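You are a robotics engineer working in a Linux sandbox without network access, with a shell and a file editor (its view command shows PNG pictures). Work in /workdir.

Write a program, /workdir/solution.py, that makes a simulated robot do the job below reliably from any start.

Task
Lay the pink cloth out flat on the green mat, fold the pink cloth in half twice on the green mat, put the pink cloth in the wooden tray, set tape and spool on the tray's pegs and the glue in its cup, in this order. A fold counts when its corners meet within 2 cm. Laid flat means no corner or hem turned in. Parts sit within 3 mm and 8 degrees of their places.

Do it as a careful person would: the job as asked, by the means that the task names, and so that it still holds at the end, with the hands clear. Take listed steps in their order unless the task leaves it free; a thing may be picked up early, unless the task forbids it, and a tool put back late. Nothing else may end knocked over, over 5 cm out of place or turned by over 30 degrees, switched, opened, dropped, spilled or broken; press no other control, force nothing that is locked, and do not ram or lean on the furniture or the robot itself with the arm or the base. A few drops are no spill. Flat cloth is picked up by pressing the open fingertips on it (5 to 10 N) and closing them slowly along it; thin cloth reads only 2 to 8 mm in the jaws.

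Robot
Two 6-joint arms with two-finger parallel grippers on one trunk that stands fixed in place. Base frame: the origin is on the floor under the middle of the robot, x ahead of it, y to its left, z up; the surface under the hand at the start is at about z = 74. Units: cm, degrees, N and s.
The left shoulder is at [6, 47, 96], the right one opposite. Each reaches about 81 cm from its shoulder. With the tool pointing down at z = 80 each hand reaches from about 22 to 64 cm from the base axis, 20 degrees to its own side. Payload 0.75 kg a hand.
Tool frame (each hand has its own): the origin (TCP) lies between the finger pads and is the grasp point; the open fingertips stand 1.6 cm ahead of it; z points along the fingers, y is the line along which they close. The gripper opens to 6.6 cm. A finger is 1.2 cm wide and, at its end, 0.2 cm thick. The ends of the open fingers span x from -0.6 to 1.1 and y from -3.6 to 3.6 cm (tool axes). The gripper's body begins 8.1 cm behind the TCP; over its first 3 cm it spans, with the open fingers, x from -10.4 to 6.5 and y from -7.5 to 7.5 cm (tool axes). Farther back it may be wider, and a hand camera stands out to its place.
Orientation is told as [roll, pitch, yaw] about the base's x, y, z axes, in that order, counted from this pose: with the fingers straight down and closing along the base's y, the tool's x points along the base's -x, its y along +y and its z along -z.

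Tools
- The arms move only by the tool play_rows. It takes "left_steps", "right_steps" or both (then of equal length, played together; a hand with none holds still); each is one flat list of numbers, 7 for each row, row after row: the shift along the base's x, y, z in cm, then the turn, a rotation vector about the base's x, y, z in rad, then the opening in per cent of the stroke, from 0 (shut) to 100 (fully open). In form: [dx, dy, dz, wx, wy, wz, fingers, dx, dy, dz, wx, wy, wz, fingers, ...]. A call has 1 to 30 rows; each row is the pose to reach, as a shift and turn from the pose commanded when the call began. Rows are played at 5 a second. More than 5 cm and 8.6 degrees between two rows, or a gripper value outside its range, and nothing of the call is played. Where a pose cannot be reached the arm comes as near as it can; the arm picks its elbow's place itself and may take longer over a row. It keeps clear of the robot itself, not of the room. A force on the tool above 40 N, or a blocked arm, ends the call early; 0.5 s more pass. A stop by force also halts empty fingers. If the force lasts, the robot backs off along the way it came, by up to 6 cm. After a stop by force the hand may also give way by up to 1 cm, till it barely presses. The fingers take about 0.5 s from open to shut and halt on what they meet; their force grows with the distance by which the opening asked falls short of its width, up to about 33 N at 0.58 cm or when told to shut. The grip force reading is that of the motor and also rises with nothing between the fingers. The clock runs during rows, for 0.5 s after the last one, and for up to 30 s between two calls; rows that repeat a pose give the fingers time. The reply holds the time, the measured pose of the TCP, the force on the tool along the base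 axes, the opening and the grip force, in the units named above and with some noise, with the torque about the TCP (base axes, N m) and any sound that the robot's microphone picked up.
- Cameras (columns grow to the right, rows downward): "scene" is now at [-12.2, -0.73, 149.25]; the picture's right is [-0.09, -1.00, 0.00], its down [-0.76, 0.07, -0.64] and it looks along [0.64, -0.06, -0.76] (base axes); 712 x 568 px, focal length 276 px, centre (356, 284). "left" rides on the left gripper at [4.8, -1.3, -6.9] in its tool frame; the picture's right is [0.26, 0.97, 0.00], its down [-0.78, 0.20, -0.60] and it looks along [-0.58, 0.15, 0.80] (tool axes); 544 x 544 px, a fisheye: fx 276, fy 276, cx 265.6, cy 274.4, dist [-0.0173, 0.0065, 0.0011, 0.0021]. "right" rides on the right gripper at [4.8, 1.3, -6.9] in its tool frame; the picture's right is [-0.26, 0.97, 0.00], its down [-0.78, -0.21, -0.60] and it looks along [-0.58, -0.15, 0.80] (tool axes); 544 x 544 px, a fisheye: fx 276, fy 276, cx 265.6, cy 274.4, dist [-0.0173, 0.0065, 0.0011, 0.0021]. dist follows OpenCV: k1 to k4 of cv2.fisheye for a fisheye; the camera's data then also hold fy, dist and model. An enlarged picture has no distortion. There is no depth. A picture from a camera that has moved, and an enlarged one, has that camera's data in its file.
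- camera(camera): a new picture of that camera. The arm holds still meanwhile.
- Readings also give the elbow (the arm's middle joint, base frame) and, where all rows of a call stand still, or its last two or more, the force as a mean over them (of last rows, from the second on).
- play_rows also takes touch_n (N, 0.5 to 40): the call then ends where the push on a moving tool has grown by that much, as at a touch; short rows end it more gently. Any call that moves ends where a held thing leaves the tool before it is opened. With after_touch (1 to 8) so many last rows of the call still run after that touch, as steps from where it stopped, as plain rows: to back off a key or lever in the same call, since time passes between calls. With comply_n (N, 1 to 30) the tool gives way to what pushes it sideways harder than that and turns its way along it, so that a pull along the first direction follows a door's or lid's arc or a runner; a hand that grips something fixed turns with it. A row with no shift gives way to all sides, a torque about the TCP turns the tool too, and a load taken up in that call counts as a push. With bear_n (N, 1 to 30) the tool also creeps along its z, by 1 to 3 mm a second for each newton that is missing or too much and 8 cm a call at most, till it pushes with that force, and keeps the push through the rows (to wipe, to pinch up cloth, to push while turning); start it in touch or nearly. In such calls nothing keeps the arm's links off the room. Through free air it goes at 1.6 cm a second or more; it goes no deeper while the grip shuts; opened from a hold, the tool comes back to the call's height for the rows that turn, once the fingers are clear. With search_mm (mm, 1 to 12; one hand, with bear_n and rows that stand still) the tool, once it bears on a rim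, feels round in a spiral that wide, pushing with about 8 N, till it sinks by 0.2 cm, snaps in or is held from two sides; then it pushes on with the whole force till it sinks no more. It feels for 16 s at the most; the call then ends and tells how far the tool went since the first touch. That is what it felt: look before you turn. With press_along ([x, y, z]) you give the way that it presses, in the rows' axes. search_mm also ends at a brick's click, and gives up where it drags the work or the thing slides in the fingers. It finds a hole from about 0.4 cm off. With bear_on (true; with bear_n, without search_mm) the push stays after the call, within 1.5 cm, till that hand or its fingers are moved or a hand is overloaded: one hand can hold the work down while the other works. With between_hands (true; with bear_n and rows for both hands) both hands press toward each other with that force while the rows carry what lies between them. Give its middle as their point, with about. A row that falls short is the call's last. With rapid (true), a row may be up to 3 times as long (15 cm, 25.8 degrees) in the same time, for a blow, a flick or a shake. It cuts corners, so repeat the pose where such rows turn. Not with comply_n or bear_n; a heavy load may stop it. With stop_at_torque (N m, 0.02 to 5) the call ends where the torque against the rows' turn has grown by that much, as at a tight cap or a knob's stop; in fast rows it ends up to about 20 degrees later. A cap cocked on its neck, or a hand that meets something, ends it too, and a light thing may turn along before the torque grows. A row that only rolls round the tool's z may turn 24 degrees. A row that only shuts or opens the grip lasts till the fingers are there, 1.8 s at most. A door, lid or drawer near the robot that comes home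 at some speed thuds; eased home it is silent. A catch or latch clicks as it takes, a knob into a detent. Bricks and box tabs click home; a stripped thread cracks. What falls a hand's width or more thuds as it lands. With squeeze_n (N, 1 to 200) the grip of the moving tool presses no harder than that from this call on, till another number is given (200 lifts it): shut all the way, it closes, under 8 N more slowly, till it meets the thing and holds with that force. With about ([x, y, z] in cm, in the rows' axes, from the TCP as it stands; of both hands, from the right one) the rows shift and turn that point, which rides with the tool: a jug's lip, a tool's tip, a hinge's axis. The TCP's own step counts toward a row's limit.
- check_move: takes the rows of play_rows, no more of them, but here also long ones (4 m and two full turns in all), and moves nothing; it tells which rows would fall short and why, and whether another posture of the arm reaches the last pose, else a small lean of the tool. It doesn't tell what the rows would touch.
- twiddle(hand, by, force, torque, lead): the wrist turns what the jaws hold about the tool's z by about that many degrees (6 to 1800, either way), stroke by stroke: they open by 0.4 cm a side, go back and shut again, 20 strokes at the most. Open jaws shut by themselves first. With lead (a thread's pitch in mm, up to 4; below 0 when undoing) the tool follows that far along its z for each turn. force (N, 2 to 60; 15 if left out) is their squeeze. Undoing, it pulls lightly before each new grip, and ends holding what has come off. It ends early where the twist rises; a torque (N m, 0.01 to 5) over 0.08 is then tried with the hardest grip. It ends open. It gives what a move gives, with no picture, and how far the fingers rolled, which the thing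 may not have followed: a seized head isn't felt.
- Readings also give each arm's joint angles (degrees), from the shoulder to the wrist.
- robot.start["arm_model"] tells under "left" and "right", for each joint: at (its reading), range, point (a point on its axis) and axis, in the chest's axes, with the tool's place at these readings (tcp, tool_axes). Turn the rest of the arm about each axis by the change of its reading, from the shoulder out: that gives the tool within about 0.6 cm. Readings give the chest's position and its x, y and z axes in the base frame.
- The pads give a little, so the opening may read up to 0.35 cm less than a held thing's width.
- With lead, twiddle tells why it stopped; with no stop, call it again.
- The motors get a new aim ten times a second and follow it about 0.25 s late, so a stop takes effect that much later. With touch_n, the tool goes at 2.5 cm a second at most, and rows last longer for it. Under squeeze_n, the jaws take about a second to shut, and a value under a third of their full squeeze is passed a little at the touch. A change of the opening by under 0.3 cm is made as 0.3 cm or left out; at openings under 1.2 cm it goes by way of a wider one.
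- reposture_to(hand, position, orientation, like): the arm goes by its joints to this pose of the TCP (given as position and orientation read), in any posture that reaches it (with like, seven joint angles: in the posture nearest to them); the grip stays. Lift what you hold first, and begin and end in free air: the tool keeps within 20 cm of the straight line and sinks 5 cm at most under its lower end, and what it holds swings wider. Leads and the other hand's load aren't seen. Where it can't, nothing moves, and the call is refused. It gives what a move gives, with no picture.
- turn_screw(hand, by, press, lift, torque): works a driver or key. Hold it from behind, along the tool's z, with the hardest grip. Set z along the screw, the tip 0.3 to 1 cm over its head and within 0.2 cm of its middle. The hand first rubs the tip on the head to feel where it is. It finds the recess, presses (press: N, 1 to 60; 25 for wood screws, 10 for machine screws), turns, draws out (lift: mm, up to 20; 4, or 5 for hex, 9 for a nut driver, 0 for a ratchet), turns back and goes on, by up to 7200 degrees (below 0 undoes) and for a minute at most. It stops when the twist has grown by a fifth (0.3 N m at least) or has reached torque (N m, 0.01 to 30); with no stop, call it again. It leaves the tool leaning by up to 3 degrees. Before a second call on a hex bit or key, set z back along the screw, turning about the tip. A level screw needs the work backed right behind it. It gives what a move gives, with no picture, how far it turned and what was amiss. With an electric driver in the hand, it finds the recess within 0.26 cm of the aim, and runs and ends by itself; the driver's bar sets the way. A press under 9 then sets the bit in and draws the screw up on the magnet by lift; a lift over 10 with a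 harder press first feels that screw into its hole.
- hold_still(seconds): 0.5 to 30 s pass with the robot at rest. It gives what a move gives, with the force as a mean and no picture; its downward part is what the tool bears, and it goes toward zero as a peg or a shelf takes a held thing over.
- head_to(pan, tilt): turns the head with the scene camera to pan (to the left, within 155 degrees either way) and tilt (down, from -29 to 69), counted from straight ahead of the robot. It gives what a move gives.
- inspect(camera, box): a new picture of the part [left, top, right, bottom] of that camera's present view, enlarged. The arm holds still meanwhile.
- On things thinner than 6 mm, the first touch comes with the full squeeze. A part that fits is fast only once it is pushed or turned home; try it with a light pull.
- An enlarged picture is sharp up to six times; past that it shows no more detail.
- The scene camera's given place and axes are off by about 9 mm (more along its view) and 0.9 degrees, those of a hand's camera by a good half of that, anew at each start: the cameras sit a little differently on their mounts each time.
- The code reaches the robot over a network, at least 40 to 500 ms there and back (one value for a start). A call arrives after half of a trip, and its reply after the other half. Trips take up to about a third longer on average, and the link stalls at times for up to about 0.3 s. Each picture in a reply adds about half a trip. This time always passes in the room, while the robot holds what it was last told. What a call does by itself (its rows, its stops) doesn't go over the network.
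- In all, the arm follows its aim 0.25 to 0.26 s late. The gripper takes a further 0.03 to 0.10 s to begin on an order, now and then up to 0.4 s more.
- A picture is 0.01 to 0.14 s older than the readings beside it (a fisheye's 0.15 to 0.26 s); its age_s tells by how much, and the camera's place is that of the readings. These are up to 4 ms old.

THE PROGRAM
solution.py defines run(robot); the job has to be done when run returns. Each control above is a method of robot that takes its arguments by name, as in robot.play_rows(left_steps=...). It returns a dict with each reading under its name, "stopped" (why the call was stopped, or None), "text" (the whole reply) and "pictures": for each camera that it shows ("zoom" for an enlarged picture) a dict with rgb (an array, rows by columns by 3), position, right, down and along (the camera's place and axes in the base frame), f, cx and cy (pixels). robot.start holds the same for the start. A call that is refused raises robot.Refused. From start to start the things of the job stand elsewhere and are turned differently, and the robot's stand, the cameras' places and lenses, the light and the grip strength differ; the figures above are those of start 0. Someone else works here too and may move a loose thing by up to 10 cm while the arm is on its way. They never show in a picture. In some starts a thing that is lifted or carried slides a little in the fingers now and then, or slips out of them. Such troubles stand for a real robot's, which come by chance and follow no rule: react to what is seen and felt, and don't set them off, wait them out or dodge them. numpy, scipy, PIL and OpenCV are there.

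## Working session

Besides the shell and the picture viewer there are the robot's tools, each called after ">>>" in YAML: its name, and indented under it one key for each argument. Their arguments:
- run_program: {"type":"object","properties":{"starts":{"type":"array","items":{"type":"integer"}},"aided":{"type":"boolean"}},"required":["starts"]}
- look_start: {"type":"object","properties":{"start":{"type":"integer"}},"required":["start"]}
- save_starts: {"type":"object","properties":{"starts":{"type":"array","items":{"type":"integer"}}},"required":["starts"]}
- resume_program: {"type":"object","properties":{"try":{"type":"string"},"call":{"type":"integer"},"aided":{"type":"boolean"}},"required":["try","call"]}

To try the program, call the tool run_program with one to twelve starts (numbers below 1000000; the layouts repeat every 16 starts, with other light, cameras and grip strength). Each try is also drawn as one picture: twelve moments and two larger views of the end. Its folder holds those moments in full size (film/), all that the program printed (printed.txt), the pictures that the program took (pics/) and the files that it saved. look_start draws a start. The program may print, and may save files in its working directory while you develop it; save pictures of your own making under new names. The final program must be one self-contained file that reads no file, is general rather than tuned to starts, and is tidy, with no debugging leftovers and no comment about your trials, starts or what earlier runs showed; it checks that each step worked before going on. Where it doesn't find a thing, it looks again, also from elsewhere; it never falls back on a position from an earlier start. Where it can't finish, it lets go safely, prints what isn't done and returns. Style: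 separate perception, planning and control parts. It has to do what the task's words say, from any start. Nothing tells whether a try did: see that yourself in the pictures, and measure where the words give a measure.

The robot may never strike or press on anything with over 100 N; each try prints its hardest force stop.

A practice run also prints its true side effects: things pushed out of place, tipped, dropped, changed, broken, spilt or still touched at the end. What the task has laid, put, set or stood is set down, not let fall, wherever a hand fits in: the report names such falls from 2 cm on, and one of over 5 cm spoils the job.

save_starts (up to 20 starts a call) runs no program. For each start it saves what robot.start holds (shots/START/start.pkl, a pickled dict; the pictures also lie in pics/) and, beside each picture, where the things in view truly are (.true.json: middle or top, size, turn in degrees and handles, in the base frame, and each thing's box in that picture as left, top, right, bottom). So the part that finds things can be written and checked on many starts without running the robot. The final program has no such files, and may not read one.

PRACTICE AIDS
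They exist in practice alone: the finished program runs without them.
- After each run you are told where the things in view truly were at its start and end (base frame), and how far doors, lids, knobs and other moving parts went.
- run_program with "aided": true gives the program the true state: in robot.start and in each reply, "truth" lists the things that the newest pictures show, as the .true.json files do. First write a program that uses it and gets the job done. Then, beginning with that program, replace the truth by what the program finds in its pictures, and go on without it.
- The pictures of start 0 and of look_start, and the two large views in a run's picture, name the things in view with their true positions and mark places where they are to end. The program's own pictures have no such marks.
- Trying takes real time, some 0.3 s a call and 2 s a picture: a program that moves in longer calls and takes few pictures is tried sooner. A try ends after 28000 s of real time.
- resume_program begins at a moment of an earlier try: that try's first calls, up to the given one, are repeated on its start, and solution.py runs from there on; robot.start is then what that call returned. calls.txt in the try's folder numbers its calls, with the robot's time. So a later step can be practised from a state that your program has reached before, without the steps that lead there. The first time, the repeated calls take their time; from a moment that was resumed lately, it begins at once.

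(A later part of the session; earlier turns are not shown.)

```bash
cd /workdir && ls && wc -l src/*.py dev/*.py && cat dev/r11.py
```

```text
__pycache__
dev
old
pics
runs
shots
solution.py
src
start0
   293 src/10_base.py
   158 src/20_cloth_vision.py
   174 src/30_part_vision.py
   151 src/40_arm.py
   117 src/50_plan.py
    59 src/55_part_plan.py
   306 src/60_control.py
   262 src/70_spread.py
   158 src/75_fold.py
   129 src/90_parts.py
    34 src/95_job.py
    35 dev/a1.py
    16 dev/a2.py
    42 dev/a3.py
    61 dev/a4.py
    16 dev/a5.py
    17 dev/a6.py
    11 dev/b1.py
    19 dev/brief.py
    35 dev/cam.py
    24 dev/e1.py
    30 dev/e2.py
    20 dev/e3.py
    22 dev/e4.py
     1 dev/f1.py
    40 dev/grid.py
    15 dev/h1.py
    92 dev/harness.py
    49 dev/hooks.py
    79 dev/lib0.py
    11 dev/load.py
     9 dev/m1.py
    40 dev/mock.py
    13 dev/mont.py
    12 dev/p1.py
     4 dev/p2.py
     2 dev/r1.py
   159 dev/r10.py
   110 dev/r11.py
    27 dev/r2.py
    64 dev/r3.py
   261 dev/r4.py
   195 dev/r5.py
   125 dev/r6.py
    89 dev/r7.py
   288 dev/r8.py
   148 dev/r9.py
    24 dev/t1.py
    28 dev/t2.py
    25 dev/t3.py
    18 dev/t4.py
    21 dev/t5.py
    18 dev/t6.py
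    21 dev/t7.py
  4177 total

def hv(rig, side, name="hv"):
    v = rig.hand_view(side); _save(name, v.rgb); return v

def wide(rig, name="wide", c=(45.0, -5.0), half=(24.0, 24.0), h=10.0):
    _save(name, rig.table_view(np.array(c), half, h).rgb)

def tc2(rig, text, save=False):
    v = rig.table_view(np.array([44.0, -4.0]), (20.0, 20.0), 14.0)
    if save: _save("wide", v.rgb)
    c = np.array(_truth("pink cloth")["own_corners"]) + at(_S["shift"], -74.3)
    if "order2" not in _S:
        o = np.argsort(-c[:, 1] if np.ptp(c[:, 1]) > np.ptp(c[:, 0]) else -c[:, 0]); _S["order2"] = o
    c = c[_S["order2"]]; d = np.linalg.norm(c[:, None] - c, axis=2)
    print("  TC", text, "L", c[0] - c[1], "R", c[2] - c[3], "A-B", (c[0] + c[1] - c[2] - c[3]) / 2, "gap %.1f" % d.max(), "at", c[0], [(rig.tips(s) - [0, 0, 74.3]).round(1) for s in SIDES], [rig.width(s) for s in SIDES])

def run(robot):
    q = open("/workdir/dev/queue").read().strip().split("\n"); open("/workdir/dev/queue", "w").write("\n".join(q[1:]))
    rig = _restore(robot, "049"); w = Spreader(rig); print(q[0]); eval(q[0])

def tc(rig, text, save=True):
    v = rig.table_view(np.array([44.0, -5.0]), (20.0, 24.0), 18.0)
    if save: _save("wide", v.rgb)
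    c = np.array(_truth("pink cloth")["own_corners"]) + at(_S["shift"], -74.3); o = _S["order"]; c = c[o]
    print("  TC", text, "far-near L", c[0] - c[1], "R", c[3] - c[2], "nearL", c[1], "nearR", c[2], "tips", [(rig.tips(s) - [0, 0, 74.3]).round(1) for s in SIDES], [rig.width(s) for s in SIDES])

def land(rig, places, tol=0.12):
    for k in range(4):
        paths = {}
        for s, p in places.items():
            back = 0.8 * toward(rig.arms[s].azimuth(p.p) + 140.0)
            paths[s] = [p.moved(at(back, 1.2))._replace(roll=p.roll + 1.5), p]
        rig.follow(paths, speed=0.7, settle=1)
        err = {s: rig.tips(s) - p.p for s, p in places.items()}; print("   land", err)
        places = {s: p for s, p in places.items() if abs(err[s][:2] @ toward(p.heading + 90.0)) > tol or norm(err[s]) > 0.4}
        if not places: break

def g1(w, inset=2.5, drag=4.0, roll=28.0, stretch=1.5, crease=35.0, y=-5.5, way=1.0, path="slope", low=1.1, force=6.0, bias=0.0):
    rig = w.rig; sh = Sheet(w.look(), rig.mat)
    c = np.array(_truth("pink cloth")["own_corners"])[:, :2] + _S["shift"]; _S["order"] = [int(np.argmin(np.linalg.norm(c - p, axis=1))) for p in sh.corners]
    print("corner errors", (sh.corners - c[_S["order"]]).tolist())
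    mids = {"left": sh.corners[0] + 17.5 * unit(sh.corners[1] - sh.corners[0]), "right": sh.corners[3] + 17.5 * unit(sh.corners[2] - sh.corners[3])}
    pins = {s: pinch_at(rig.arms[s], mids[s] + [bias, 0] + inset * sh.inwards[k], bearing(sh.inwards[k]), 6.0) for s, k in (("left", 0), ("right", 2))}
    rig.follow({s: [p.place.moved(8 * UP), p.place.moved(2.5 * UP)] for s, p in pins.items()}, opening=6.0)
    land(rig, {s: p.place.moved(0.5 * UP) for s, p in pins.items()})
    P = dict(bear_n=force, press_along=[0, 0, -1])
    for rows in ([6.0] * 2, [6.0] * 8, list(np.linspace(6, 0, 8)[1:]) + [0, 0]):
        rig.fingers(SIDES, *rows, **P); print("   at", [(rig.tips(s) - pins[s].place.p, rig.reply[s + "_wrist_force"][2]) for s in SIDES])
    pair = Pair(rig); pair.span += stretch; H = 14.5; back = way * toward(rig.mat.yaw); end = np.array([crease, y]) + 1.5 * back; lean = roll * back
    pair.follow(pair.places(pair.middle, 8.0, pair.way), pair.places(pair.middle, H + 3.8, pair.way), speed=2.5, settle=3); tc(rig, "hang", False)
    pair.follow(pair.places(end + (H + drag) * back, H + 2.8), speed=2.5, settle=3); tc(rig, "start", False)
    if path == "slope": pts = [(H + drag - u * (H - 1.5), H + 2.5 - u * (H - 1.3), u) for u in (0.25, 0.5, 0.75, 1.0)]
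    if path == "arc": pts = [(H + drag - (H + 0.5) * math.sin(a), 1.0 + (H - 0.5) * math.cos(a), a / 1.37) for a in (0.0, 0.35, 0.7, 1.05, 1.37)]
    for d, z, u in pts:
        pair.follow(pair.places(end + d * back, z, None, lean * u), speed=2.0, settle=1); tc(rig, "z %.0f" % z, False)
    pair.follow(pair.places(end, low, None, lean), speed=2.0, settle=1); tc(rig, "end", False); hv(rig, "left")
    rig.fingers(SIDES, 2.5)
    pair.follow(*[{s: rig.place(s).moved(at(-2.5 * back, rise)) for s in SIDES} for rise in (2.5, 8.0)], speed=1.5)
    rig.park(*SIDES); tc(rig, "free", False); Sheet(w.look(), rig.mat).flaw_as_folded(1); print("STRIP")


def shut(rig, sides, force, width=STROKE):
    P = dict(bear_n=force, press_along=[0, 0, -1])
    rig.fingers(sides, *[width] * 10, **P); print("   pressed", [(rig.tips(s), rig.reply[s + "_wrist_force"][2]) for s in sides])
    if rig.fingers(sides, *np.linspace(width, 0, 8)[1:], 0, 0, **P): rig.fingers(sides, 0.0, 0.0)
    print("   shut", [(rig.tips(s), rig.width(s)) for s in sides])


def true_mid(rig):
    rig.table_view(np.array([44.0, -4.0]), (20.0, 20.0), 14.0)
    c = np.array(_truth("pink cloth")["own_corners"])[:, :2] + _S["shift"]
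    return c.mean(0)

def rot(w, half=11.0, goal=(45.5, -3.0), force=2.0):
    rig = w.rig; sh = Sheet(w.look(), rig.mat); tc2(rig, "strip")
    C = sh.corners.mean(0); way = bearing(sh.middles[0] - sh.middles[2]); end = 180.0 + rig.mat.yaw
    def P(u, z):
        c, a = C + u * (np.array(goal) - C), way + u * (end - way)
        return {s: Place(at(c + SIGN[s] * (half + 0.3 * u) * toward(a), z), a - 90.0 - (170.0 if s == "left" else 0.0)) for s in SIDES}
    rig.follow({s: [P(0, MAT_Z + 8)[s], P(0, MAT_Z + 0.9)[s]] for s in SIDES}, opening=0.0, settle=1)
    B = dict(bear_n=force, press_along=[0, 0, -1])
    rig.fingers(SIDES, *[0.0] * 8, **B); z = {s: rig.tips(s)[2] for s in SIDES}; print(z)
    rig.follow({s: [P(u, z[s])[s] for u in np.linspace(0, 1, 7)[1:]] for s in SIDES}, speed=1.3, **B)
    print("at", [(rig.tips(s) - P(1, MAT_Z)[s].p, rig.reply[s + "_wrist_force"]) for s in SIDES])
    rig.park(*SIDES); tc2(rig, "turned", True); Sheet(w.look(), rig.mat).flaw_as_folded(1)

def scoop(rig, side, point, inward, roll=40.0, push=3.4, flip=False, width=3.5):
    place = scoop_place(rig.arms[side], point, inward, roll, width)
    if flip: place = place._replace(heading=place.heading + 180.0, roll=-roll)
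    rig.go(side, rig.place(side).at_height(max(rig.tips(side)[2], MAT_Z + 9)), place.moved(8.0 * UP), place, opening=width, settle=2); rig.reach(side, place, 0.3, tries=1)
    rig.press({side: push * inward}, 2.0)
    if rig.fingers([side], 0.0): rig.fingers([side], 0.0)
    print("scooped", rig.tips(side) - at(point, MAT_Z), rig.width(side))


def trace_(w, h=6.0, pull=2.0, roll=45.0, depth=2.3, width=3.0, gap=None, rise=0.0, stop=3.0, way=-1.0, dm=17.0):
    rig = w.rig; sh = Sheet(w.look(), rig.mat); n = sh.inwards[2]; u = unit(sh.corners[3] - sh.corners[2])
    M = sh.corners[2] + dm * u; M = M - sh.outline.depth(M) * n
    scoop(rig, "right", M, n, push=3.0)
    rig.go("right", rig.place("right").at_height(MAT_Z + h).moved(at(-pull * n, 0)), speed=1.5, settle=2); tc2(rig, "tent")
    now = Sheet(w.look(), rig.mat); N = now.outline.points[np.argmin(np.abs((now.outline.points - rig.tips("right")[:2]) @ u) - 0.2 * (now.outline.points @ n))]
    c = now.corners[1 if way < 0 else 0]; print("N", N, "corner", c)
    place = scoop_place(rig.arms["left"], N, -n, roll, width).moved([0, 0, -0.3])
    rig.go("left", place.moved(8.0 * UP), place, opening=width, settle=2); rig.reach("left", place, 0.2, tries=1); hv(rig, "left")
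    place = place.moved(at(-(1.3 + depth) * n, 0.0)); rig.go("left", place, speed=1.0, settle=1); hv(rig, "left"); wide(rig, "w", N - 5 * u, (14.0, 12.0), 6.0); tc2(rig, "in")
    if gap is not None: rig.fingers(["left"], gap)
    run = (c - N) - stop * unit(c - N)
    for k in (0.35, 0.7, 1.0):
        rig.go("left", place.moved(at(k * run, rise)), speed=1.0, settle=1); tc2(rig, "slid"); hv(rig, "left"); wide(rig, "w", N - 5 * u, (14.0, 12.0), 6.0)
    rig.fingers(["left"], 0.0); rig.go("left", rig.place("left").moved(3 * UP), speed=1.5, settle=1, may_stop=True); tc2(rig, "lift"); hv(rig, "left"); wide(rig, "w", N - 5 * u, (14.0, 12.0), 6.0)
```

```bash
cd /workdir && cat src/10_base.py src/40_arm.py src/60_control.py
```

```text
"""Spread, fold and stow a cloth, then set tape, spool and glue on the tray's fittings.

Parts: geometry, perception, arm model, planning, control, and the steps of the job.
Units are cm, degrees and N in the base frame; joint angles are in radians.
"""
import copy
import itertools
import math
from typing import NamedTuple

import cv2
import numpy as np
from scipy.optimize import least_squares
from scipy.spatial.transform import Rotation

SIDES = ("left", "right")
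OTHER = {"left": "right", "right": "left"}
SIGN = {"left": 1.0, "right": -1.0}
UP = np.array([0.0, 0.0, 1.0])

TABLE_Z = 74.0
MAT_Z = 74.2
MAT_HALF = 23.0                  # the mat's lines are 2 cm apart and end 2 cm inside its edge
CLOTH = 35.0                     # the side of the square cloth
STROKE = 6.6
TIP_AHEAD = 1.6                  # from the TCP to the fingertips
TIP_CORNER_X = 0.93              # tool x of the fingertip corner that the hand camera sees
TIPS = np.array([0.35, 0.0, TIP_AHEAD])
TOOL_DOWN = np.diag([-1.0, 1.0, -1.0])


class Trouble(Exception):
    """A step did not go as planned and has to be looked at again."""


# ======================================================================== geometry

def norm(v):
    return float(np.linalg.norm(v))


def unit(v):
    return np.asarray(v, float) / max(norm(v), 1e-9)


def wrap(angle, period=360.0):
    return (angle + period / 2) % period - period / 2


def bearing(v):
    return math.degrees(math.atan2(v[1], v[0]))


def toward(angle):
    return np.array([math.cos(math.radians(angle)), math.sin(math.radians(angle))])


def cross2(a, b):
    return a[..., 0] * b[..., 1] - a[..., 1] * b[..., 0]


def at(xy, z):
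    return np.array([xy[0], xy[1], z], float)


def turn(axes, angles):
    return Rotation.from_euler(axes, angles, degrees=True).as_matrix()


def turn_by(vector):
    return Rotation.from_rotvec(vector).as_matrix()


def turn_vector(matrix):
    return Rotation.from_matrix(matrix).as_rotvec()


class Frame(NamedTuple):
    """A place and heading on the table."""
    origin: np.ndarray
    yaw: float

    def to_base(self, local):
        return np.asarray(local, float) @ turn("z", self.yaw)[:2, :2].T + self.origin

    def to_local(self, xy):
        return (np.asarray(xy, float)[..., :2] - self.origin) @ turn("z", self.yaw)[:2, :2]


class View:
    """A picture with its camera's lens and pose."""

    def __init__(self, picture):
        self.rgb = np.ascontiguousarray(picture["rgb"])
        self.p = np.array(picture["position"], float)
        axes = np.array([picture["right"], picture["down"], picture["along"]], float).T
        self.R = Rotation.from_matrix(axes).as_matrix()
        self.f = float(picture["f"])
        self.centre = np.array([picture["cx"], picture["cy"]], float) - 0.5
        fisheye = picture.get("model") == "fisheye"
        self.lens = [*np.asarray(picture["dist"], float)[::-1], 1.0] if fisheye else None

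    def posed(self, p, R):
        view = copy.copy(self)
        view.p, view.R = p, R
        return view

    def rays(self, pixels):
        m = (np.asarray(pixels, float) - self.centre) / self.f
        radius = np.maximum(np.linalg.norm(m, axis=-1, keepdims=True), 1e-9)
        angle = np.arctan(radius)
        if self.lens is not None:
            for _ in range(8):
                angle = radius / np.polyval(self.lens, angle * angle)
        return np.concatenate([m / radius * np.sin(angle), np.cos(angle)], -1) @ self.R.T

    def on_level(self, pixels, z):
        rays = self.rays(pixels)
        return (self.p + rays * ((z - self.p[2]) / np.minimum(rays[..., 2:], -1e-3)))[..., :2]

    def pixels(self, points):
        q = (np.asarray(points, float) - self.p) @ self.R
        if self.lens is None:
            return q[..., :2] / np.maximum(q[..., 2:], 1e-3) * self.f + self.centre
        radius = np.maximum(np.linalg.norm(q[..., :2], axis=-1, keepdims=True), 1e-9)
        angle = np.arctan2(radius, q[..., 2:])
        return q[..., :2] / radius * angle * np.polyval(self.lens, angle * angle) * self.f + self.centre

    def shows(self, points):
        """Which points lie within the picture, and within a fisheye's circle."""
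        pixels = self.pixels(points)
        inside = np.all((pixels > 4) & (pixels < np.array(self.rgb.shape[1::-1]) - 5), -1)
        return inside & (self.lens is None or np.linalg.norm(pixels - self.centre, axis=-1) < 1.05 * self.f)

    def sample(self, image, points):
        uv = self.pixels(points).astype(np.float32)
        return cv2.remap(image, uv[..., 0], uv[..., 1], cv2.INTER_LINEAR)


class TopView:
    """A square of one level, redrawn from above: far is up and left is left."""

    def __init__(self, view, centre, half, z, cell=0.1):
        self.corner, self.cell = np.asarray(centre[:2], float) + half, cell
        steps = np.arange(int(2 * half / cell)) * cell
        x, y = np.meshgrid(self.corner[0] - steps, self.corner[1] - steps, indexing="ij")
        self.points = np.stack([x, y, np.full_like(x, z)], -1)
        self.rgb = view.sample(view.rgb, self.points)

    def to_base(self, pixels):
        return self.corner - np.asarray(pixels, float)[..., ::-1] * self.cell

    def to_pixels(self, xy):
        return ((self.corner - np.asarray(xy, float)[..., :2]) / self.cell)[..., ::-1]


# ======================================================================== perception: mat and fingers

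def colour_mask(rgb, hues, saturation, value, blur=1.0):
    """Pixels with a hue (0 to 180, may wrap round) in this range and enough colour and light."""
    h, s, v = cv2.split(cv2.cvtColor(cv2.GaussianBlur(rgb, (0, 0), blur), cv2.COLOR_RGB2HSV))
    within = (h.astype(int) - hues[0]) % 180 <= (hues[1] - hues[0]) % 180
    return (within & (s >= saturation) & (v >= value)).astype(np.uint8)


def disc(size):
    return cv2.getStructuringElement(cv2.MORPH_ELLIPSE, (size, size))


def largest_contour(mask):
    contours, _ = cv2.findContours(mask, cv2.RETR_EXTERNAL, cv2.CHAIN_APPROX_NONE)
    return max(contours, key=cv2.contourArea) if contours else None


def mat_mask(rgb):
    return cv2.morphologyEx(colour_mask(rgb, (66, 95), 45, 35, 1.5), cv2.MORPH_CLOSE, disc(5))


def line_points(rgb):
    """Points on the mat's bright lines, with the lines' directions, in pixels."""
    light = np.log(cv2.GaussianBlur(rgb[..., :2].astype(np.float32).sum(2), (0, 0), 1.3) + 8)
    gx, gy = (cv2.Sobel(light, cv2.CV_32F, *order) / 8 for order in ((1, 0), (0, 1)))
    xx, xy, yy = (cv2.Sobel(light, cv2.CV_32F, *order) / 4 for order in ((2, 0), (1, 1), (0, 2)))
    spread = np.hypot((xx - yy) / 2, xy)
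    across, along = (xx + yy) / 2 - spread, (xx + yy) / 2 + spread
    angle = 0.5 * np.arctan2(-2 * xy, yy - xx)
    offset = -(gx * np.cos(angle) + gy * np.sin(angle)) / np.minimum(across, -1e-6)
    crest = (across < -0.008) & (np.abs(along) < -0.25 * across) & (np.abs(offset) < 0.55)
    v, u = np.nonzero(crest & (cv2.erode(mat_mask(rgb), disc(11)) > 0))
    keep = slice(None, None, max(1, len(u) // 2000))
    v, u = v[keep], u[keep]
    normal = np.c_[np.cos(angle[v, u]), np.sin(angle[v, u])]
    return np.c_[u, v] + normal * offset[v, u][:, None], normal[:, ::-1] * [1, -1]


def fit_grid(view, yaw, rough):
    """Camera pose from the mat's lines.

    Returns the camera's axes in the mat's frame, its place over the mat's middle modulo the
    2 cm pitch, and its height; None if too few lines fit. With rough, the given axes may be
    several degrees off.
    """
    pixels, tangents = line_points(view.rgb)
    to_mat = turn("z", -yaw)
    rays = view.rays(pixels) @ to_mat.T
    planes = np.cross(rays, view.rays(pixels + tangents) @ to_mat.T)
    steep = rays[:, 2] < -0.4
    rays, planes = rays[steep], planes[steep] / np.linalg.norm(planes[steep], axis=1, keepdims=True)
    if len(rays) < 150:
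        return None

    def slant(w):
        turned = planes @ turn_by(w).T
        return turned[:, :2][np.arange(len(turned)), np.abs(turned[:, :2]).argmin(1)]

    w = np.zeros(3)
    for scale in (0.1, 0.03) if rough else ():
        w = least_squares(lambda w: np.r_[slant(w), 0.3 * w], w, loss="cauchy", f_scale=scale).x
    straight = np.abs(slant(w)) < 0.12
    axis = np.abs((planes @ turn_by(w).T)[straight, :2]).argmax(1)
    rays = rays[straight]
    if min(axis.sum(), (1 - axis).sum()) < 50:
        return None
    weight = rays[:, 2] ** 2

    def slopes(w):
        turned = rays @ turn_by(w).T
        return turned[np.arange(len(rays)), axis] / -turned[:, 2]

    def misses(x):
        return wrap(x[5] * slopes(x[:3]) + x[3:5][axis] + 1.0, 2.0) * weight

    height = view.p[2] - MAT_Z
    heights = height + np.arange(-1.0, 1.0, 0.015) * (2.5 + 0.03 * height)
    waves = np.exp(1j * np.pi * heights[:, None] * slopes(w)) * weight
    sums = np.stack([waves[:, axis == k].sum(1) for k in (0, 1)], 1)
    best = np.abs(sums).sum(1).argmax()
    x = np.r_[w, 1.0 - np.angle(sums[best]) / np.pi, heights[best]]
    for scale in (0.2, 0.05):
        x = least_squares(misses, x, loss="cauchy", f_scale=scale).x
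    if np.mean(np.abs(misses(x)) / weight < 0.15) < 0.8:
        return None
    return turn_by(x[:3]) @ to_mat @ view.R, x[3:5], x[5]


def find_mat(view):
    """The mat's frame, from its far and side edges: the robot may hide the near one."""
    top = TopView(view, (50.0, 0.0), 60.0, MAT_Z, 0.15)
    contour = largest_contour(cv2.morphologyEx(mat_mask(top.rgb), cv2.MORPH_OPEN, disc(15)))
    if contour is None or cv2.contourArea(contour) * top.cell ** 2 < 1.5 * MAT_HALF ** 2:
        return None
    edge = top.to_base(contour[:, 0]).astype(np.float32)
    box = cv2.boxPoints(cv2.minAreaRect(edge))
    axes = Frame(np.zeros(2), wrap(bearing(box[1] - box[0]), 90.0))
    local = axes.to_local(edge)
    middle = [local[:, 0].max() - MAT_HALF, (local[:, 1].max() + local[:, 1].min()) / 2]
    return Frame(axes.to_base(middle), axes.yaw)


def locate_on_mat(view, mat):
    """The view with the camera pose that the mat's lines and edges give, or None."""
    fit = fit_grid(view, mat.yaw, rough=True)
    if fit is None:
        return None
    R, phase, height = fit
    guess = mat.to_local(view.p)
    guess = guess + wrap(phase - guess, 2.0)
    pixels = np.mgrid[4:view.rgb.shape[1]:4, 4:view.rgb.shape[0]:4].reshape(2, -1).T
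    green = mat_mask(view.rgb)[pixels[:, 1], pixels[:, 0]] > 0
    lit = green | (view.rgb[pixels[:, 1], pixels[:, 0]].max(1) > 45)
    ground = view.posed(at(guess, height), R).on_level(pixels[lit], 0.0)
    shifts = np.array(list(itertools.product((-4.0, -2.0, 0.0, 2.0, 4.0), repeat=2)))
    wrong = [np.sum((np.abs(ground + s).max(1) < MAT_HALF) != green[lit]) + 3 * s @ s for s in shifts]
    place = mat.to_base(guess + shifts[np.argmin(wrong)])
    return view.posed(at(place, MAT_Z + height), turn("z", mat.yaw) @ R)


def find_fingertips(view):
    """Pixels of the two open fingertips' corners; the view is posed in the tool frame."""
    light = np.log(cv2.GaussianBlur(view.rgb[..., 1], (0, 0), 0.8).astype(np.float32) + 12)
    light = np.clip((light - 2.4) * 80, 0, 255).astype(np.uint8)
    tips = []
    for sign in (-1, 1):
        corner = np.array([TIP_CORNER_X, sign * STROKE / 2, TIP_AHEAD])
        start = view.pixels(corner).round().astype(int) - 55
        window = light[start[1]:start[1] + 110, start[0]:start[0] + 110]
        _, dark = cv2.threshold(window, 0, 1, cv2.THRESH_BINARY_INV + cv2.THRESH_OTSU)
        edge = largest_contour(dark)[:, 0] + start
        outward = unit(view.pixels(corner + [0.1, -0.05 * sign, 0.05]) - view.pixels(corner))
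        reach = edge @ outward
        tips.append(edge[reach > reach.max() - 1.0].mean(0) + 1.5 * outward)
    return np.array(tips)


# ======================================================================== arm model

class Place(NamedTuple):
    """Where a hand is to be: its fingertips, its front's heading, and the fingers' tilt to the front and left."""
    p: np.ndarray
    heading: float
    tilt: float = 0.0
    roll: float = 0.0

    def moved(self, shift):
        return self._replace(p=self.p + shift)

    def at_height(self, z):
        return self._replace(p=at(self.p, z))


class Arm:
    """Kinematics of one arm, and the errors of its readings as learnt from views of the mat."""

    # Joint zeros (6), give under gravity (3), base shift (3), camera shift (3) and turn (3).
    USUAL = np.r_[np.radians([0, 1.0, -1.2, 0, 0, 0, -0.6, 1.9, 0.0]), np.zeros(9)]
    SPREAD = np.r_[np.radians([1.5, 1, 1, 4, 3, 4, 0.3, 0.4, 0.3]), 1.5, 1.5, 0.3, 0.7, 0.7, 0.9,
                   np.radians([0.4, 0.4, 0.4])]
    FRICTION = np.radians([0.22, 0.68, 0.52, 0.3, 0.42, 0.28])
    WRIST_REACH = 58.3
    MOST_SPIN = 145.0

    def __init__(self, side, start):
        model = start["arm_model"][side]
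        points = np.array(model["point"], float)
        self.shoulder = np.array(start["chest position"], float) + points[1]
        self.upper, self.fore = norm(points[3] - points[1]), norm(points[5] - points[3])
        self.hand = norm(np.array(model["tcp"]) - points[5])
        self.side = side
        p, R = self.read_pose(start)
        camera = View(start["pictures"][side])
        self.mount_p, self.mount_R = R.T @ (camera.p - p), R.T @ camera.R
        self.errors = self.USUAL.copy()
        self.sightings, self.tip_rays = [], []

    def read_pose(self, reply):
        return (np.array(reply[self.side + "_position"], float),
                turn("xyz", reply[self.side + "_orientation"]) @ TOOL_DOWN)

    def forward(self, q):
        q = np.asarray(q, float)
        waist, upper, fore = q[..., 0], q[..., 1], q[..., 1] + q[..., 2]
        R = (Rotation.from_euler("ZY", np.stack([waist, fore], -1))
             * Rotation.from_euler("ZYZ", q[..., 3:])).as_matrix()
        out = self.upper * np.sin(upper) + self.fore * np.sin(fore)
        rise = self.upper * np.cos(upper) + self.fore * np.cos(fore)
        wrist = self.shoulder + np.stack([out * np.cos(waist), out * np.sin(waist), rise], -1)
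        return wrist + self.hand * R[..., 2], R

    def inverse(self, p, R):
        wrist = p - self.hand * R[:, 2] - self.shoulder
        a, b = self.upper, self.fore
        d = min(norm(wrist), a + b - 0.3)
        waist = math.atan2(wrist[1], wrist[0])
        upper = math.atan2(norm(wrist[:2]), wrist[2]) - math.acos((a * a + d * d - b * b) / (2 * a * d))
        elbow = math.pi - math.acos((a * a + b * b - d * d) / (2 * a * b))
        forearm = Rotation.from_euler("ZY", [waist, upper + elbow])
        return np.r_[waist, upper, elbow, (forearm.inv() * Rotation.from_matrix(R)).as_euler("ZYZ")]

    def deviation(self, q, errors):
        """True minus read joint angles."""
        fore = q[..., 1] + q[..., 2]
        hand = 8.0 * np.sin(fore + q[..., 4])
        elbow = self.fore * np.sin(fore) + hand
        shoulder = self.upper * np.sin(q[..., 1]) + elbow
        zero = np.zeros_like(hand)
        give = np.stack([zero, errors[6] * shoulder, errors[7] * elbow, zero, errors[8] * hand, zero], -1)
< truncated lines 367-454 >
        self.opening = {side: STROKE for side in SIDES}
        self.empty = {side: 0.0 for side in SIDES}
        self.aim = {}
        for side, arm in self.arms.items():
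            p, R = arm.read_pose(robot.start)
            self.aim[side] = Place(p + R @ TIPS, bearing(-R[:, 0]))
        self.scene = self.given_scene = View(robot.start["pictures"]["scene"])
        self.mat = None

    # ---- readings

    def joints(self, side):
        arm = self.arms[side]
        return arm.inverse(*arm.read_pose(self.reply))

    def pose(self, side):
        return self.arms[side].true_pose(self.joints(side))

    def place(self, side):
        return self.aim[side]._replace(p=self.tips(side))

    def tips(self, side):
        p, R = self.pose(side)
        return p + R @ TIPS

    def width(self, side):
        return self.reply[side + "_width"]

    # ---- pictures

    def scene_view(self, points):
        """An enlarged picture of the scene camera that shows these points."""
        pixels = self.scene.pixels(points)
        size = np.array(self.scene.rgb.shape[1::-1])
        box = np.r_[np.clip(pixels.min(0), 0, size - 20), np.clip(pixels.max(0), 20, size)]
        reply = self.robot.inspect(camera="scene", box=[int(v) for v in box])
        return View(reply["pictures"]["zoom"]).posed(self.scene.p, self.scene.R)

    def table_view(self, centre, half, height=5.0):
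        half = np.broadcast_to(half, 2)
        return self.scene_view([at(centre[:2] + half * [i, j], z) for i in (-1, 1) for j in (-1, 1)
                                for z in (TABLE_Z, TABLE_Z + height)])

    def hand_view(self, side, learn=False):
        """A hand camera's picture; with learn, the mat in it also refines the arm's model."""
        arm = self.arms[side]
        view = View(self.robot.camera(camera=side)["pictures"][side])
        if learn:
            guess = arm.corrected(view)
            located = locate_on_mat(guess, self.mat)
            if located and (len(arm.sightings) < 3 or norm(located.p - guess.p) < 1.0):
                if len(arm.tip_rays) < 5 and self.width(side) > STROKE - 0.1:
                    arm.learn_fingertips(view)
                arm.learn(view, located)
        return arm.corrected(view)

    def find_tray(self, park=True):
        """The tray's frame; it stands to the right of the mat."""
        centre = self.mat.to_base([0.0, -38.0])
        for half in ((28.0, 30.0), (36.0, 42.0)):
            tray = find_tray(self.table_view(centre, half, 10.0), centre)
            if tray is not None:
                return tray
            if park:
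                self.go("right", self.rest_place("right").moved([-6.0, -14.0, 6.0]))
        raise Trouble("the tray is not in view")

    # ---- motion

    def _leg(self, starts, ends, speed):
        """Joint readings for the rows of one straight leg, the same number for each hand."""
        spins = {s: [self.arms[s].spin(e.p, e.heading) for e in (starts[s], ends[s])] for s in ends}
        size = max(max(norm(ends[s].p - starts[s].p), abs(spins[s][1] - spins[s][0]) / 3,
                       norm(np.subtract(ends[s][2:], starts[s][2:])) / 3) for s in ends)
        shares = np.linspace(0.0, 1.0, 2 + int(size / 1.5))
        tracks, effort = {}, np.full(len(shares) - 1, 1e-6)
        for side, end in ends.items():
            arm, start, track = self.arms[side], starts[side], []
            for u in shares:
                p = start.p + u * (end.p - start.p)
                heading = arm.azimuth(p) + np.interp(u, (0, 1), spins[side])
                lean = start[2:] + u * np.subtract(end[2:], start[2:])
                track.append(arm.joints_for(Place(p, heading, *lean)))
            tracks[side] = np.unwrap(track, axis=0)
            p, R = arm.forward(tracks[side])
            turns = np.linalg.norm(turn_vector(R[1:] @ R[:-1].transpose(0, 2, 1)), axis=1)
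            effort = np.max([effort, np.linalg.norm(np.diff(p, axis=0), axis=1) / speed, np.degrees(turns) / 6.8], 0)
        run = np.r_[0.0, np.cumsum(effort)]
        marks = np.linspace(0.0, run[-1], math.ceil(run[-1]) + 1)
        return {s: np.array([np.interp(marks, run, joint) for joint in t.T]).T for s, t in tracks.items()}

    def _commands(self, side, track):
        """Commanded joints for a track, led ahead of it by each joint's friction band."""
        now = self.joints(side)
        fade = np.clip(1.0 - np.arange(len(track)) / min(len(track) - 1, 6), 0.0, 1.0)[:, None]
        track = track + fade * (now - track[0])
        lags, anchor = [self.lag[side]], now.copy()
        for q in track[1:]:
            moves = np.abs(q - anchor) > 0.001
            lags.append(np.where(moves, np.sign(q - anchor) * Arm.FRICTION, lags[-1]))
            anchor[moves] = q[moves]
        self.lag[side] = lags[-1]
        return track + np.array(lags)

    def follow(self, paths, speed=3.6, settle=0, opening=None, may_stop=False, **options):
        """Moves one or both hands through lists of places; speed is in cm a row."""
        starts, legs = {side: self.place(side) for side in paths}, []
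        for ends in zip(*paths.values()):
            ends = dict(zip(paths, ends))
            legs.append(self._leg(starts, ends, speed))
            starts = ends
        poses = {}
        for side in paths:
            track = np.vstack([legs[0][side][:1]] + [leg[side][1:] for leg in legs])
            poses[side] = self._commands(side, track)
            self.aim[side] = starts[side]
            if opening is not None:
                self.opening[side] = opening
        while self._too_long(poses).any():
            gaps = np.nonzero(self._too_long(poses))[0]
            poses = {s: np.insert(q, gaps + 1, (q[gaps] + q[gaps + 1]) / 2, 0) for s, q in poses.items()}
        poses = {s: self.arms[s].forward(np.vstack([q] + [q[-1:]] * settle)) for s, q in poses.items()}
        count = len(next(iter(poses.values()))[0]) - 1
        bounds = np.linspace(0, count, math.ceil(count / 30) + 1).round().astype(int)
        for first, last in zip(bounds[:-1], bounds[1:]):
            rows = {side: np.c_[p[first + 1:last + 1] - p[first], turn_vector(R[first + 1:last + 1] @ R[first].T),
                                np.full(last - first, self.opening[side])] for side, (p, R) in poses.items()}
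            stopped = self.play(rows, **options)
            if stopped:
                for side in paths:
                    self.lag[side] = np.zeros(6)
                    self.aim[side] = self.place(side)._replace(heading=bearing(self.pose(side)[1][:, 1]) - 90.0)
                if may_stop:
                    return stopped
                raise Trouble(stopped)
        return None

    def _too_long(self, commands):
        long = False
        for side, q in commands.items():
            p, R = self.arms[side].forward(q)
            turns = np.linalg.norm(turn_vector(R[1:] @ R[:-1].transpose(0, 2, 1)), axis=1)
            long = long | (np.linalg.norm(np.diff(p, axis=0), axis=1) > 4.9) | (np.degrees(turns) > 8.4)
        return long

    def play(self, rows, **options):
        """Plays rows whose last column is the opening in cm; returns why it stopped, if it did."""
        scale = [1, 1, 1, 1, 1, 1, 100.0 / STROKE]
        steps = {side + "_steps": [round(float(v), 5) for v in (np.asarray(r) * scale).ravel()]
                 for side, r in rows.items()}
        self.reply = self.robot.play_rows(**steps, **options)
        return self.reply["stopped"]

    def go(self, side, *places, **options):
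        return self.follow({side: places}, **options)

    def reach(self, side, place, tolerance, tries=3, speed=2.0):
        """Goes to a place and corrects until the hand is there."""
        for _ in range(tries):
            if norm(self.tips(side) - place.p) < tolerance:
                break
            self.go(side, place, settle=1, speed=speed)

    def home_in(self, side, place, tolerance):
        """Comes down to a place the same way each time, so that the joints' friction repeats, till it is met."""
        back = 0.8 * toward(self.arms[side].azimuth(place.p) + 140.0)
        via = place.moved(at(back, 1.0))._replace(roll=place.roll + 1.5)
        for _ in range(4):
            self.go(side, via, place, speed=0.7, settle=1)
            if norm(self.tips(side) - place.p) < tolerance:
                break

    def sink(self, side, depth, **options):
        """Goes slowly straight down, with no allowance for joints that turn round."""
        depths = np.linspace(0.0, depth, 2 + int(depth / 0.2))[1:]
        return self.play({side: [[0, 0, -d, 0, 0, 0, self.opening[side]] for d in depths]}, **options)

    def fingers(self, sides, *openings, **options):
        """Works the fingers through these openings while the hands stand still."""
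        for side in sides:
            self.opening[side] = openings[-1]
        return self.play({side: [[0, 0, 0, 0, 0, 0, w] for w in openings] for side in sides}, **options)

    def rest_place(self, side):
        p = at(self.arms[side].shoulder[:2] + 27.0 * toward(-SIGN[side] * 8.0), 102.0)
        return Place(p, self.arms[side].azimuth(p))

    def park(self, *sides):
        """Lifts open hands and takes them out of the scene camera's way."""
        raised = {s: self.place(s).at_height(max(self.tips(s)[2], 86.0)) for s in sides}
        self.follow({s: [raised[s], self.rest_place(s)] for s in sides})

    def look_closely(self, spots):
        """Pictures of the hand cameras, each from where it sees its spot clear of the fingers."""
        paths = {}
        for side, spot in spots.items():
            above = spot.moved(self.arms[side].rotation(spot.moved(9.0 * UP)) @ [-3.5, 0.0, -9.5])
            now = self.place(side)
            level = max(above.p[2], TABLE_Z + 12.0)
            paths[side] = [now.at_height(max(now.p[2], level)), above.at_height(level + 1.0), above]
        self.follow(paths, opening=STROKE, settle=2)
        return {side: self.hand_view(side, learn=True) for side in spots}

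    def clear_of_fingers(self, side, view, points):
        """Which points a hand's camera sees well, on its own side of the fingertips."""
        p, R = self.pose(side)
        normal = np.cross(R[:, 1], p + R @ [TIP_CORNER_X + 0.4, 0.0, TIP_AHEAD] - view.p)
        rays = points - view.p
        ahead = rays @ view.R[:, 2] / np.linalg.norm(rays, axis=-1)
        return (rays @ normal * (normal @ R[:, 0]) > 0) & (ahead > math.cos(0.92))

    def press(self, slides, force, opening=None):
        """Presses the fingertips on the table; then the hands slide along it while the fingers go to this opening."""
        steps = 2 if max(map(norm, slides.values())) < 0.1 else 7
        shares = np.r_[np.zeros(12), np.linspace(0.0, 1.0, steps + 1)[1:], np.ones(2 if steps > 2 else 0)]
        rows = {}
        for side, slide in slides.items():
            before = self.opening[side]
            self.opening[side] = before if opening is None else opening
            widths = before + shares * (self.opening[side] - before)
            rows[side] = np.c_[np.outer(shares, slide), np.zeros((len(shares), 4)), widths]
        return self.play(rows, bear_n=force, press_along=[0, 0, -1])

    def pinch(self, pinches, force=6.0, exact=False):
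        """Presses the open fingertips on the cloth and shuts them along it.

        With exact, the hands first set down again until the fingertips stand just where they should.
        """
        above = {}
        for side, pinch in pinches.items():
            radial = pinch.middle - self.arms[side].shoulder[:2]
            drift = unit(radial) * np.interp(norm(radial), (30.0, 48.0), (0.0, 0.35))
            above[side] = pinch.place.moved(at(-drift, 0.6))
            self.opening[side] = pinch.width
        for _ in range(4):
            self.follow({s: [p.moved(3.0 * UP), p] for s, p in above.items()}, speed=2.0, settle=1)
            if not exact:
                for side, place in above.items():
                    self.reach(side, place, 0.4, tries=1)
                break
            self.press({side: np.zeros(2) for side in above}, force)
            misses = {side: (self.tips(side) - pinches[side].place.p)[:2] for side in above}
            above = {side: place.moved(at(-0.85 * misses[side], 0.0)) for side, place in above.items()
                     if norm(misses[side]) > 0.45 or abs(misses[side] @ toward(place.heading + 90.0)) > 0.15}
            if not above:
                break
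        self.press({side: pinch.slide for side, pinch in pinches.items()}, force, 0.0)

    def holds(self, side):
        return self.opening[side] == 0.0 and self.width(side) > self.empty[side] + 0.105

    def let_go_safely(self):
        """Lowers what the hands hold until it is borne, opens them and takes them away."""
        try:
            for side in SIDES:
                if self.holds(side):
                    self.go(side, self.place(side).at_height(TABLE_Z + 1.5), speed=1.0, touch_n=8.0, may_stop=True)
            self.fingers(SIDES, STROKE)
            self.park(*SIDES)
        except (Trouble, self.robot.Refused) as trouble:
            print("could not take the hands away:", trouble)

    # ---- calibration

    def calibrate(self):
        """Ties the scene camera and both arms to the mat, whose lines give true poses."""
        self.follow({side: [self.rest_place(side)] for side in SIDES}, opening=0.0, settle=3)
        self.empty = {side: self.width(side) for side in SIDES}
        self.scene = self.given_scene = View(self.robot.camera(camera="scene")["pictures"]["scene"])
        mat = find_mat(self.scene)
        if mat is None:
            raise Trouble("the mat is not in view")
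        view = self.table_view(mat.origin, MAT_HALF + 4.0, 0.0)
        mat = find_mat(view) or mat
        fit = fit_grid(view, mat.yaw, rough=False)
        if fit is not None:
            R, phase, height = fit
            view = view.posed(at(view.p, MAT_Z + height), turn("z", mat.yaw) @ R)
            mat = mat._replace(origin=(find_mat(view) or mat).origin)
            mat = mat._replace(origin=mat.to_base(wrap(mat.to_local(view.p) - phase, 2.0)))
            self.scene = self.scene.posed(view.p, view.R)
        self.mat = mat
        near = ((-15, 16, 86, 0), (-14, 17, 82, 55), (6, 17, 83, -10), (-3, 4, 84, -35))
        turns = {"left": (0, 1, 2, 3), "right": (3, 2, 1, 0)}
        for step in range(4):
            paths = {}
            for side in SIDES:
                x, y, z, spin = near[turns[side][step]]
                p = at(mat.to_base([x, SIGN[side] * y]), z)
                paths[side] = [Place(p, self.arms[side].azimuth(p) + SIGN[side] * spin)]
            self.follow(paths, opening=STROKE, settle=2)
            for side in SIDES:
                self.hand_view(side, learn=True)
        if min(len(arm.sightings) for arm in self.arms.values()) < 2:
            raise Trouble("the hand cameras do not see the mat")
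```

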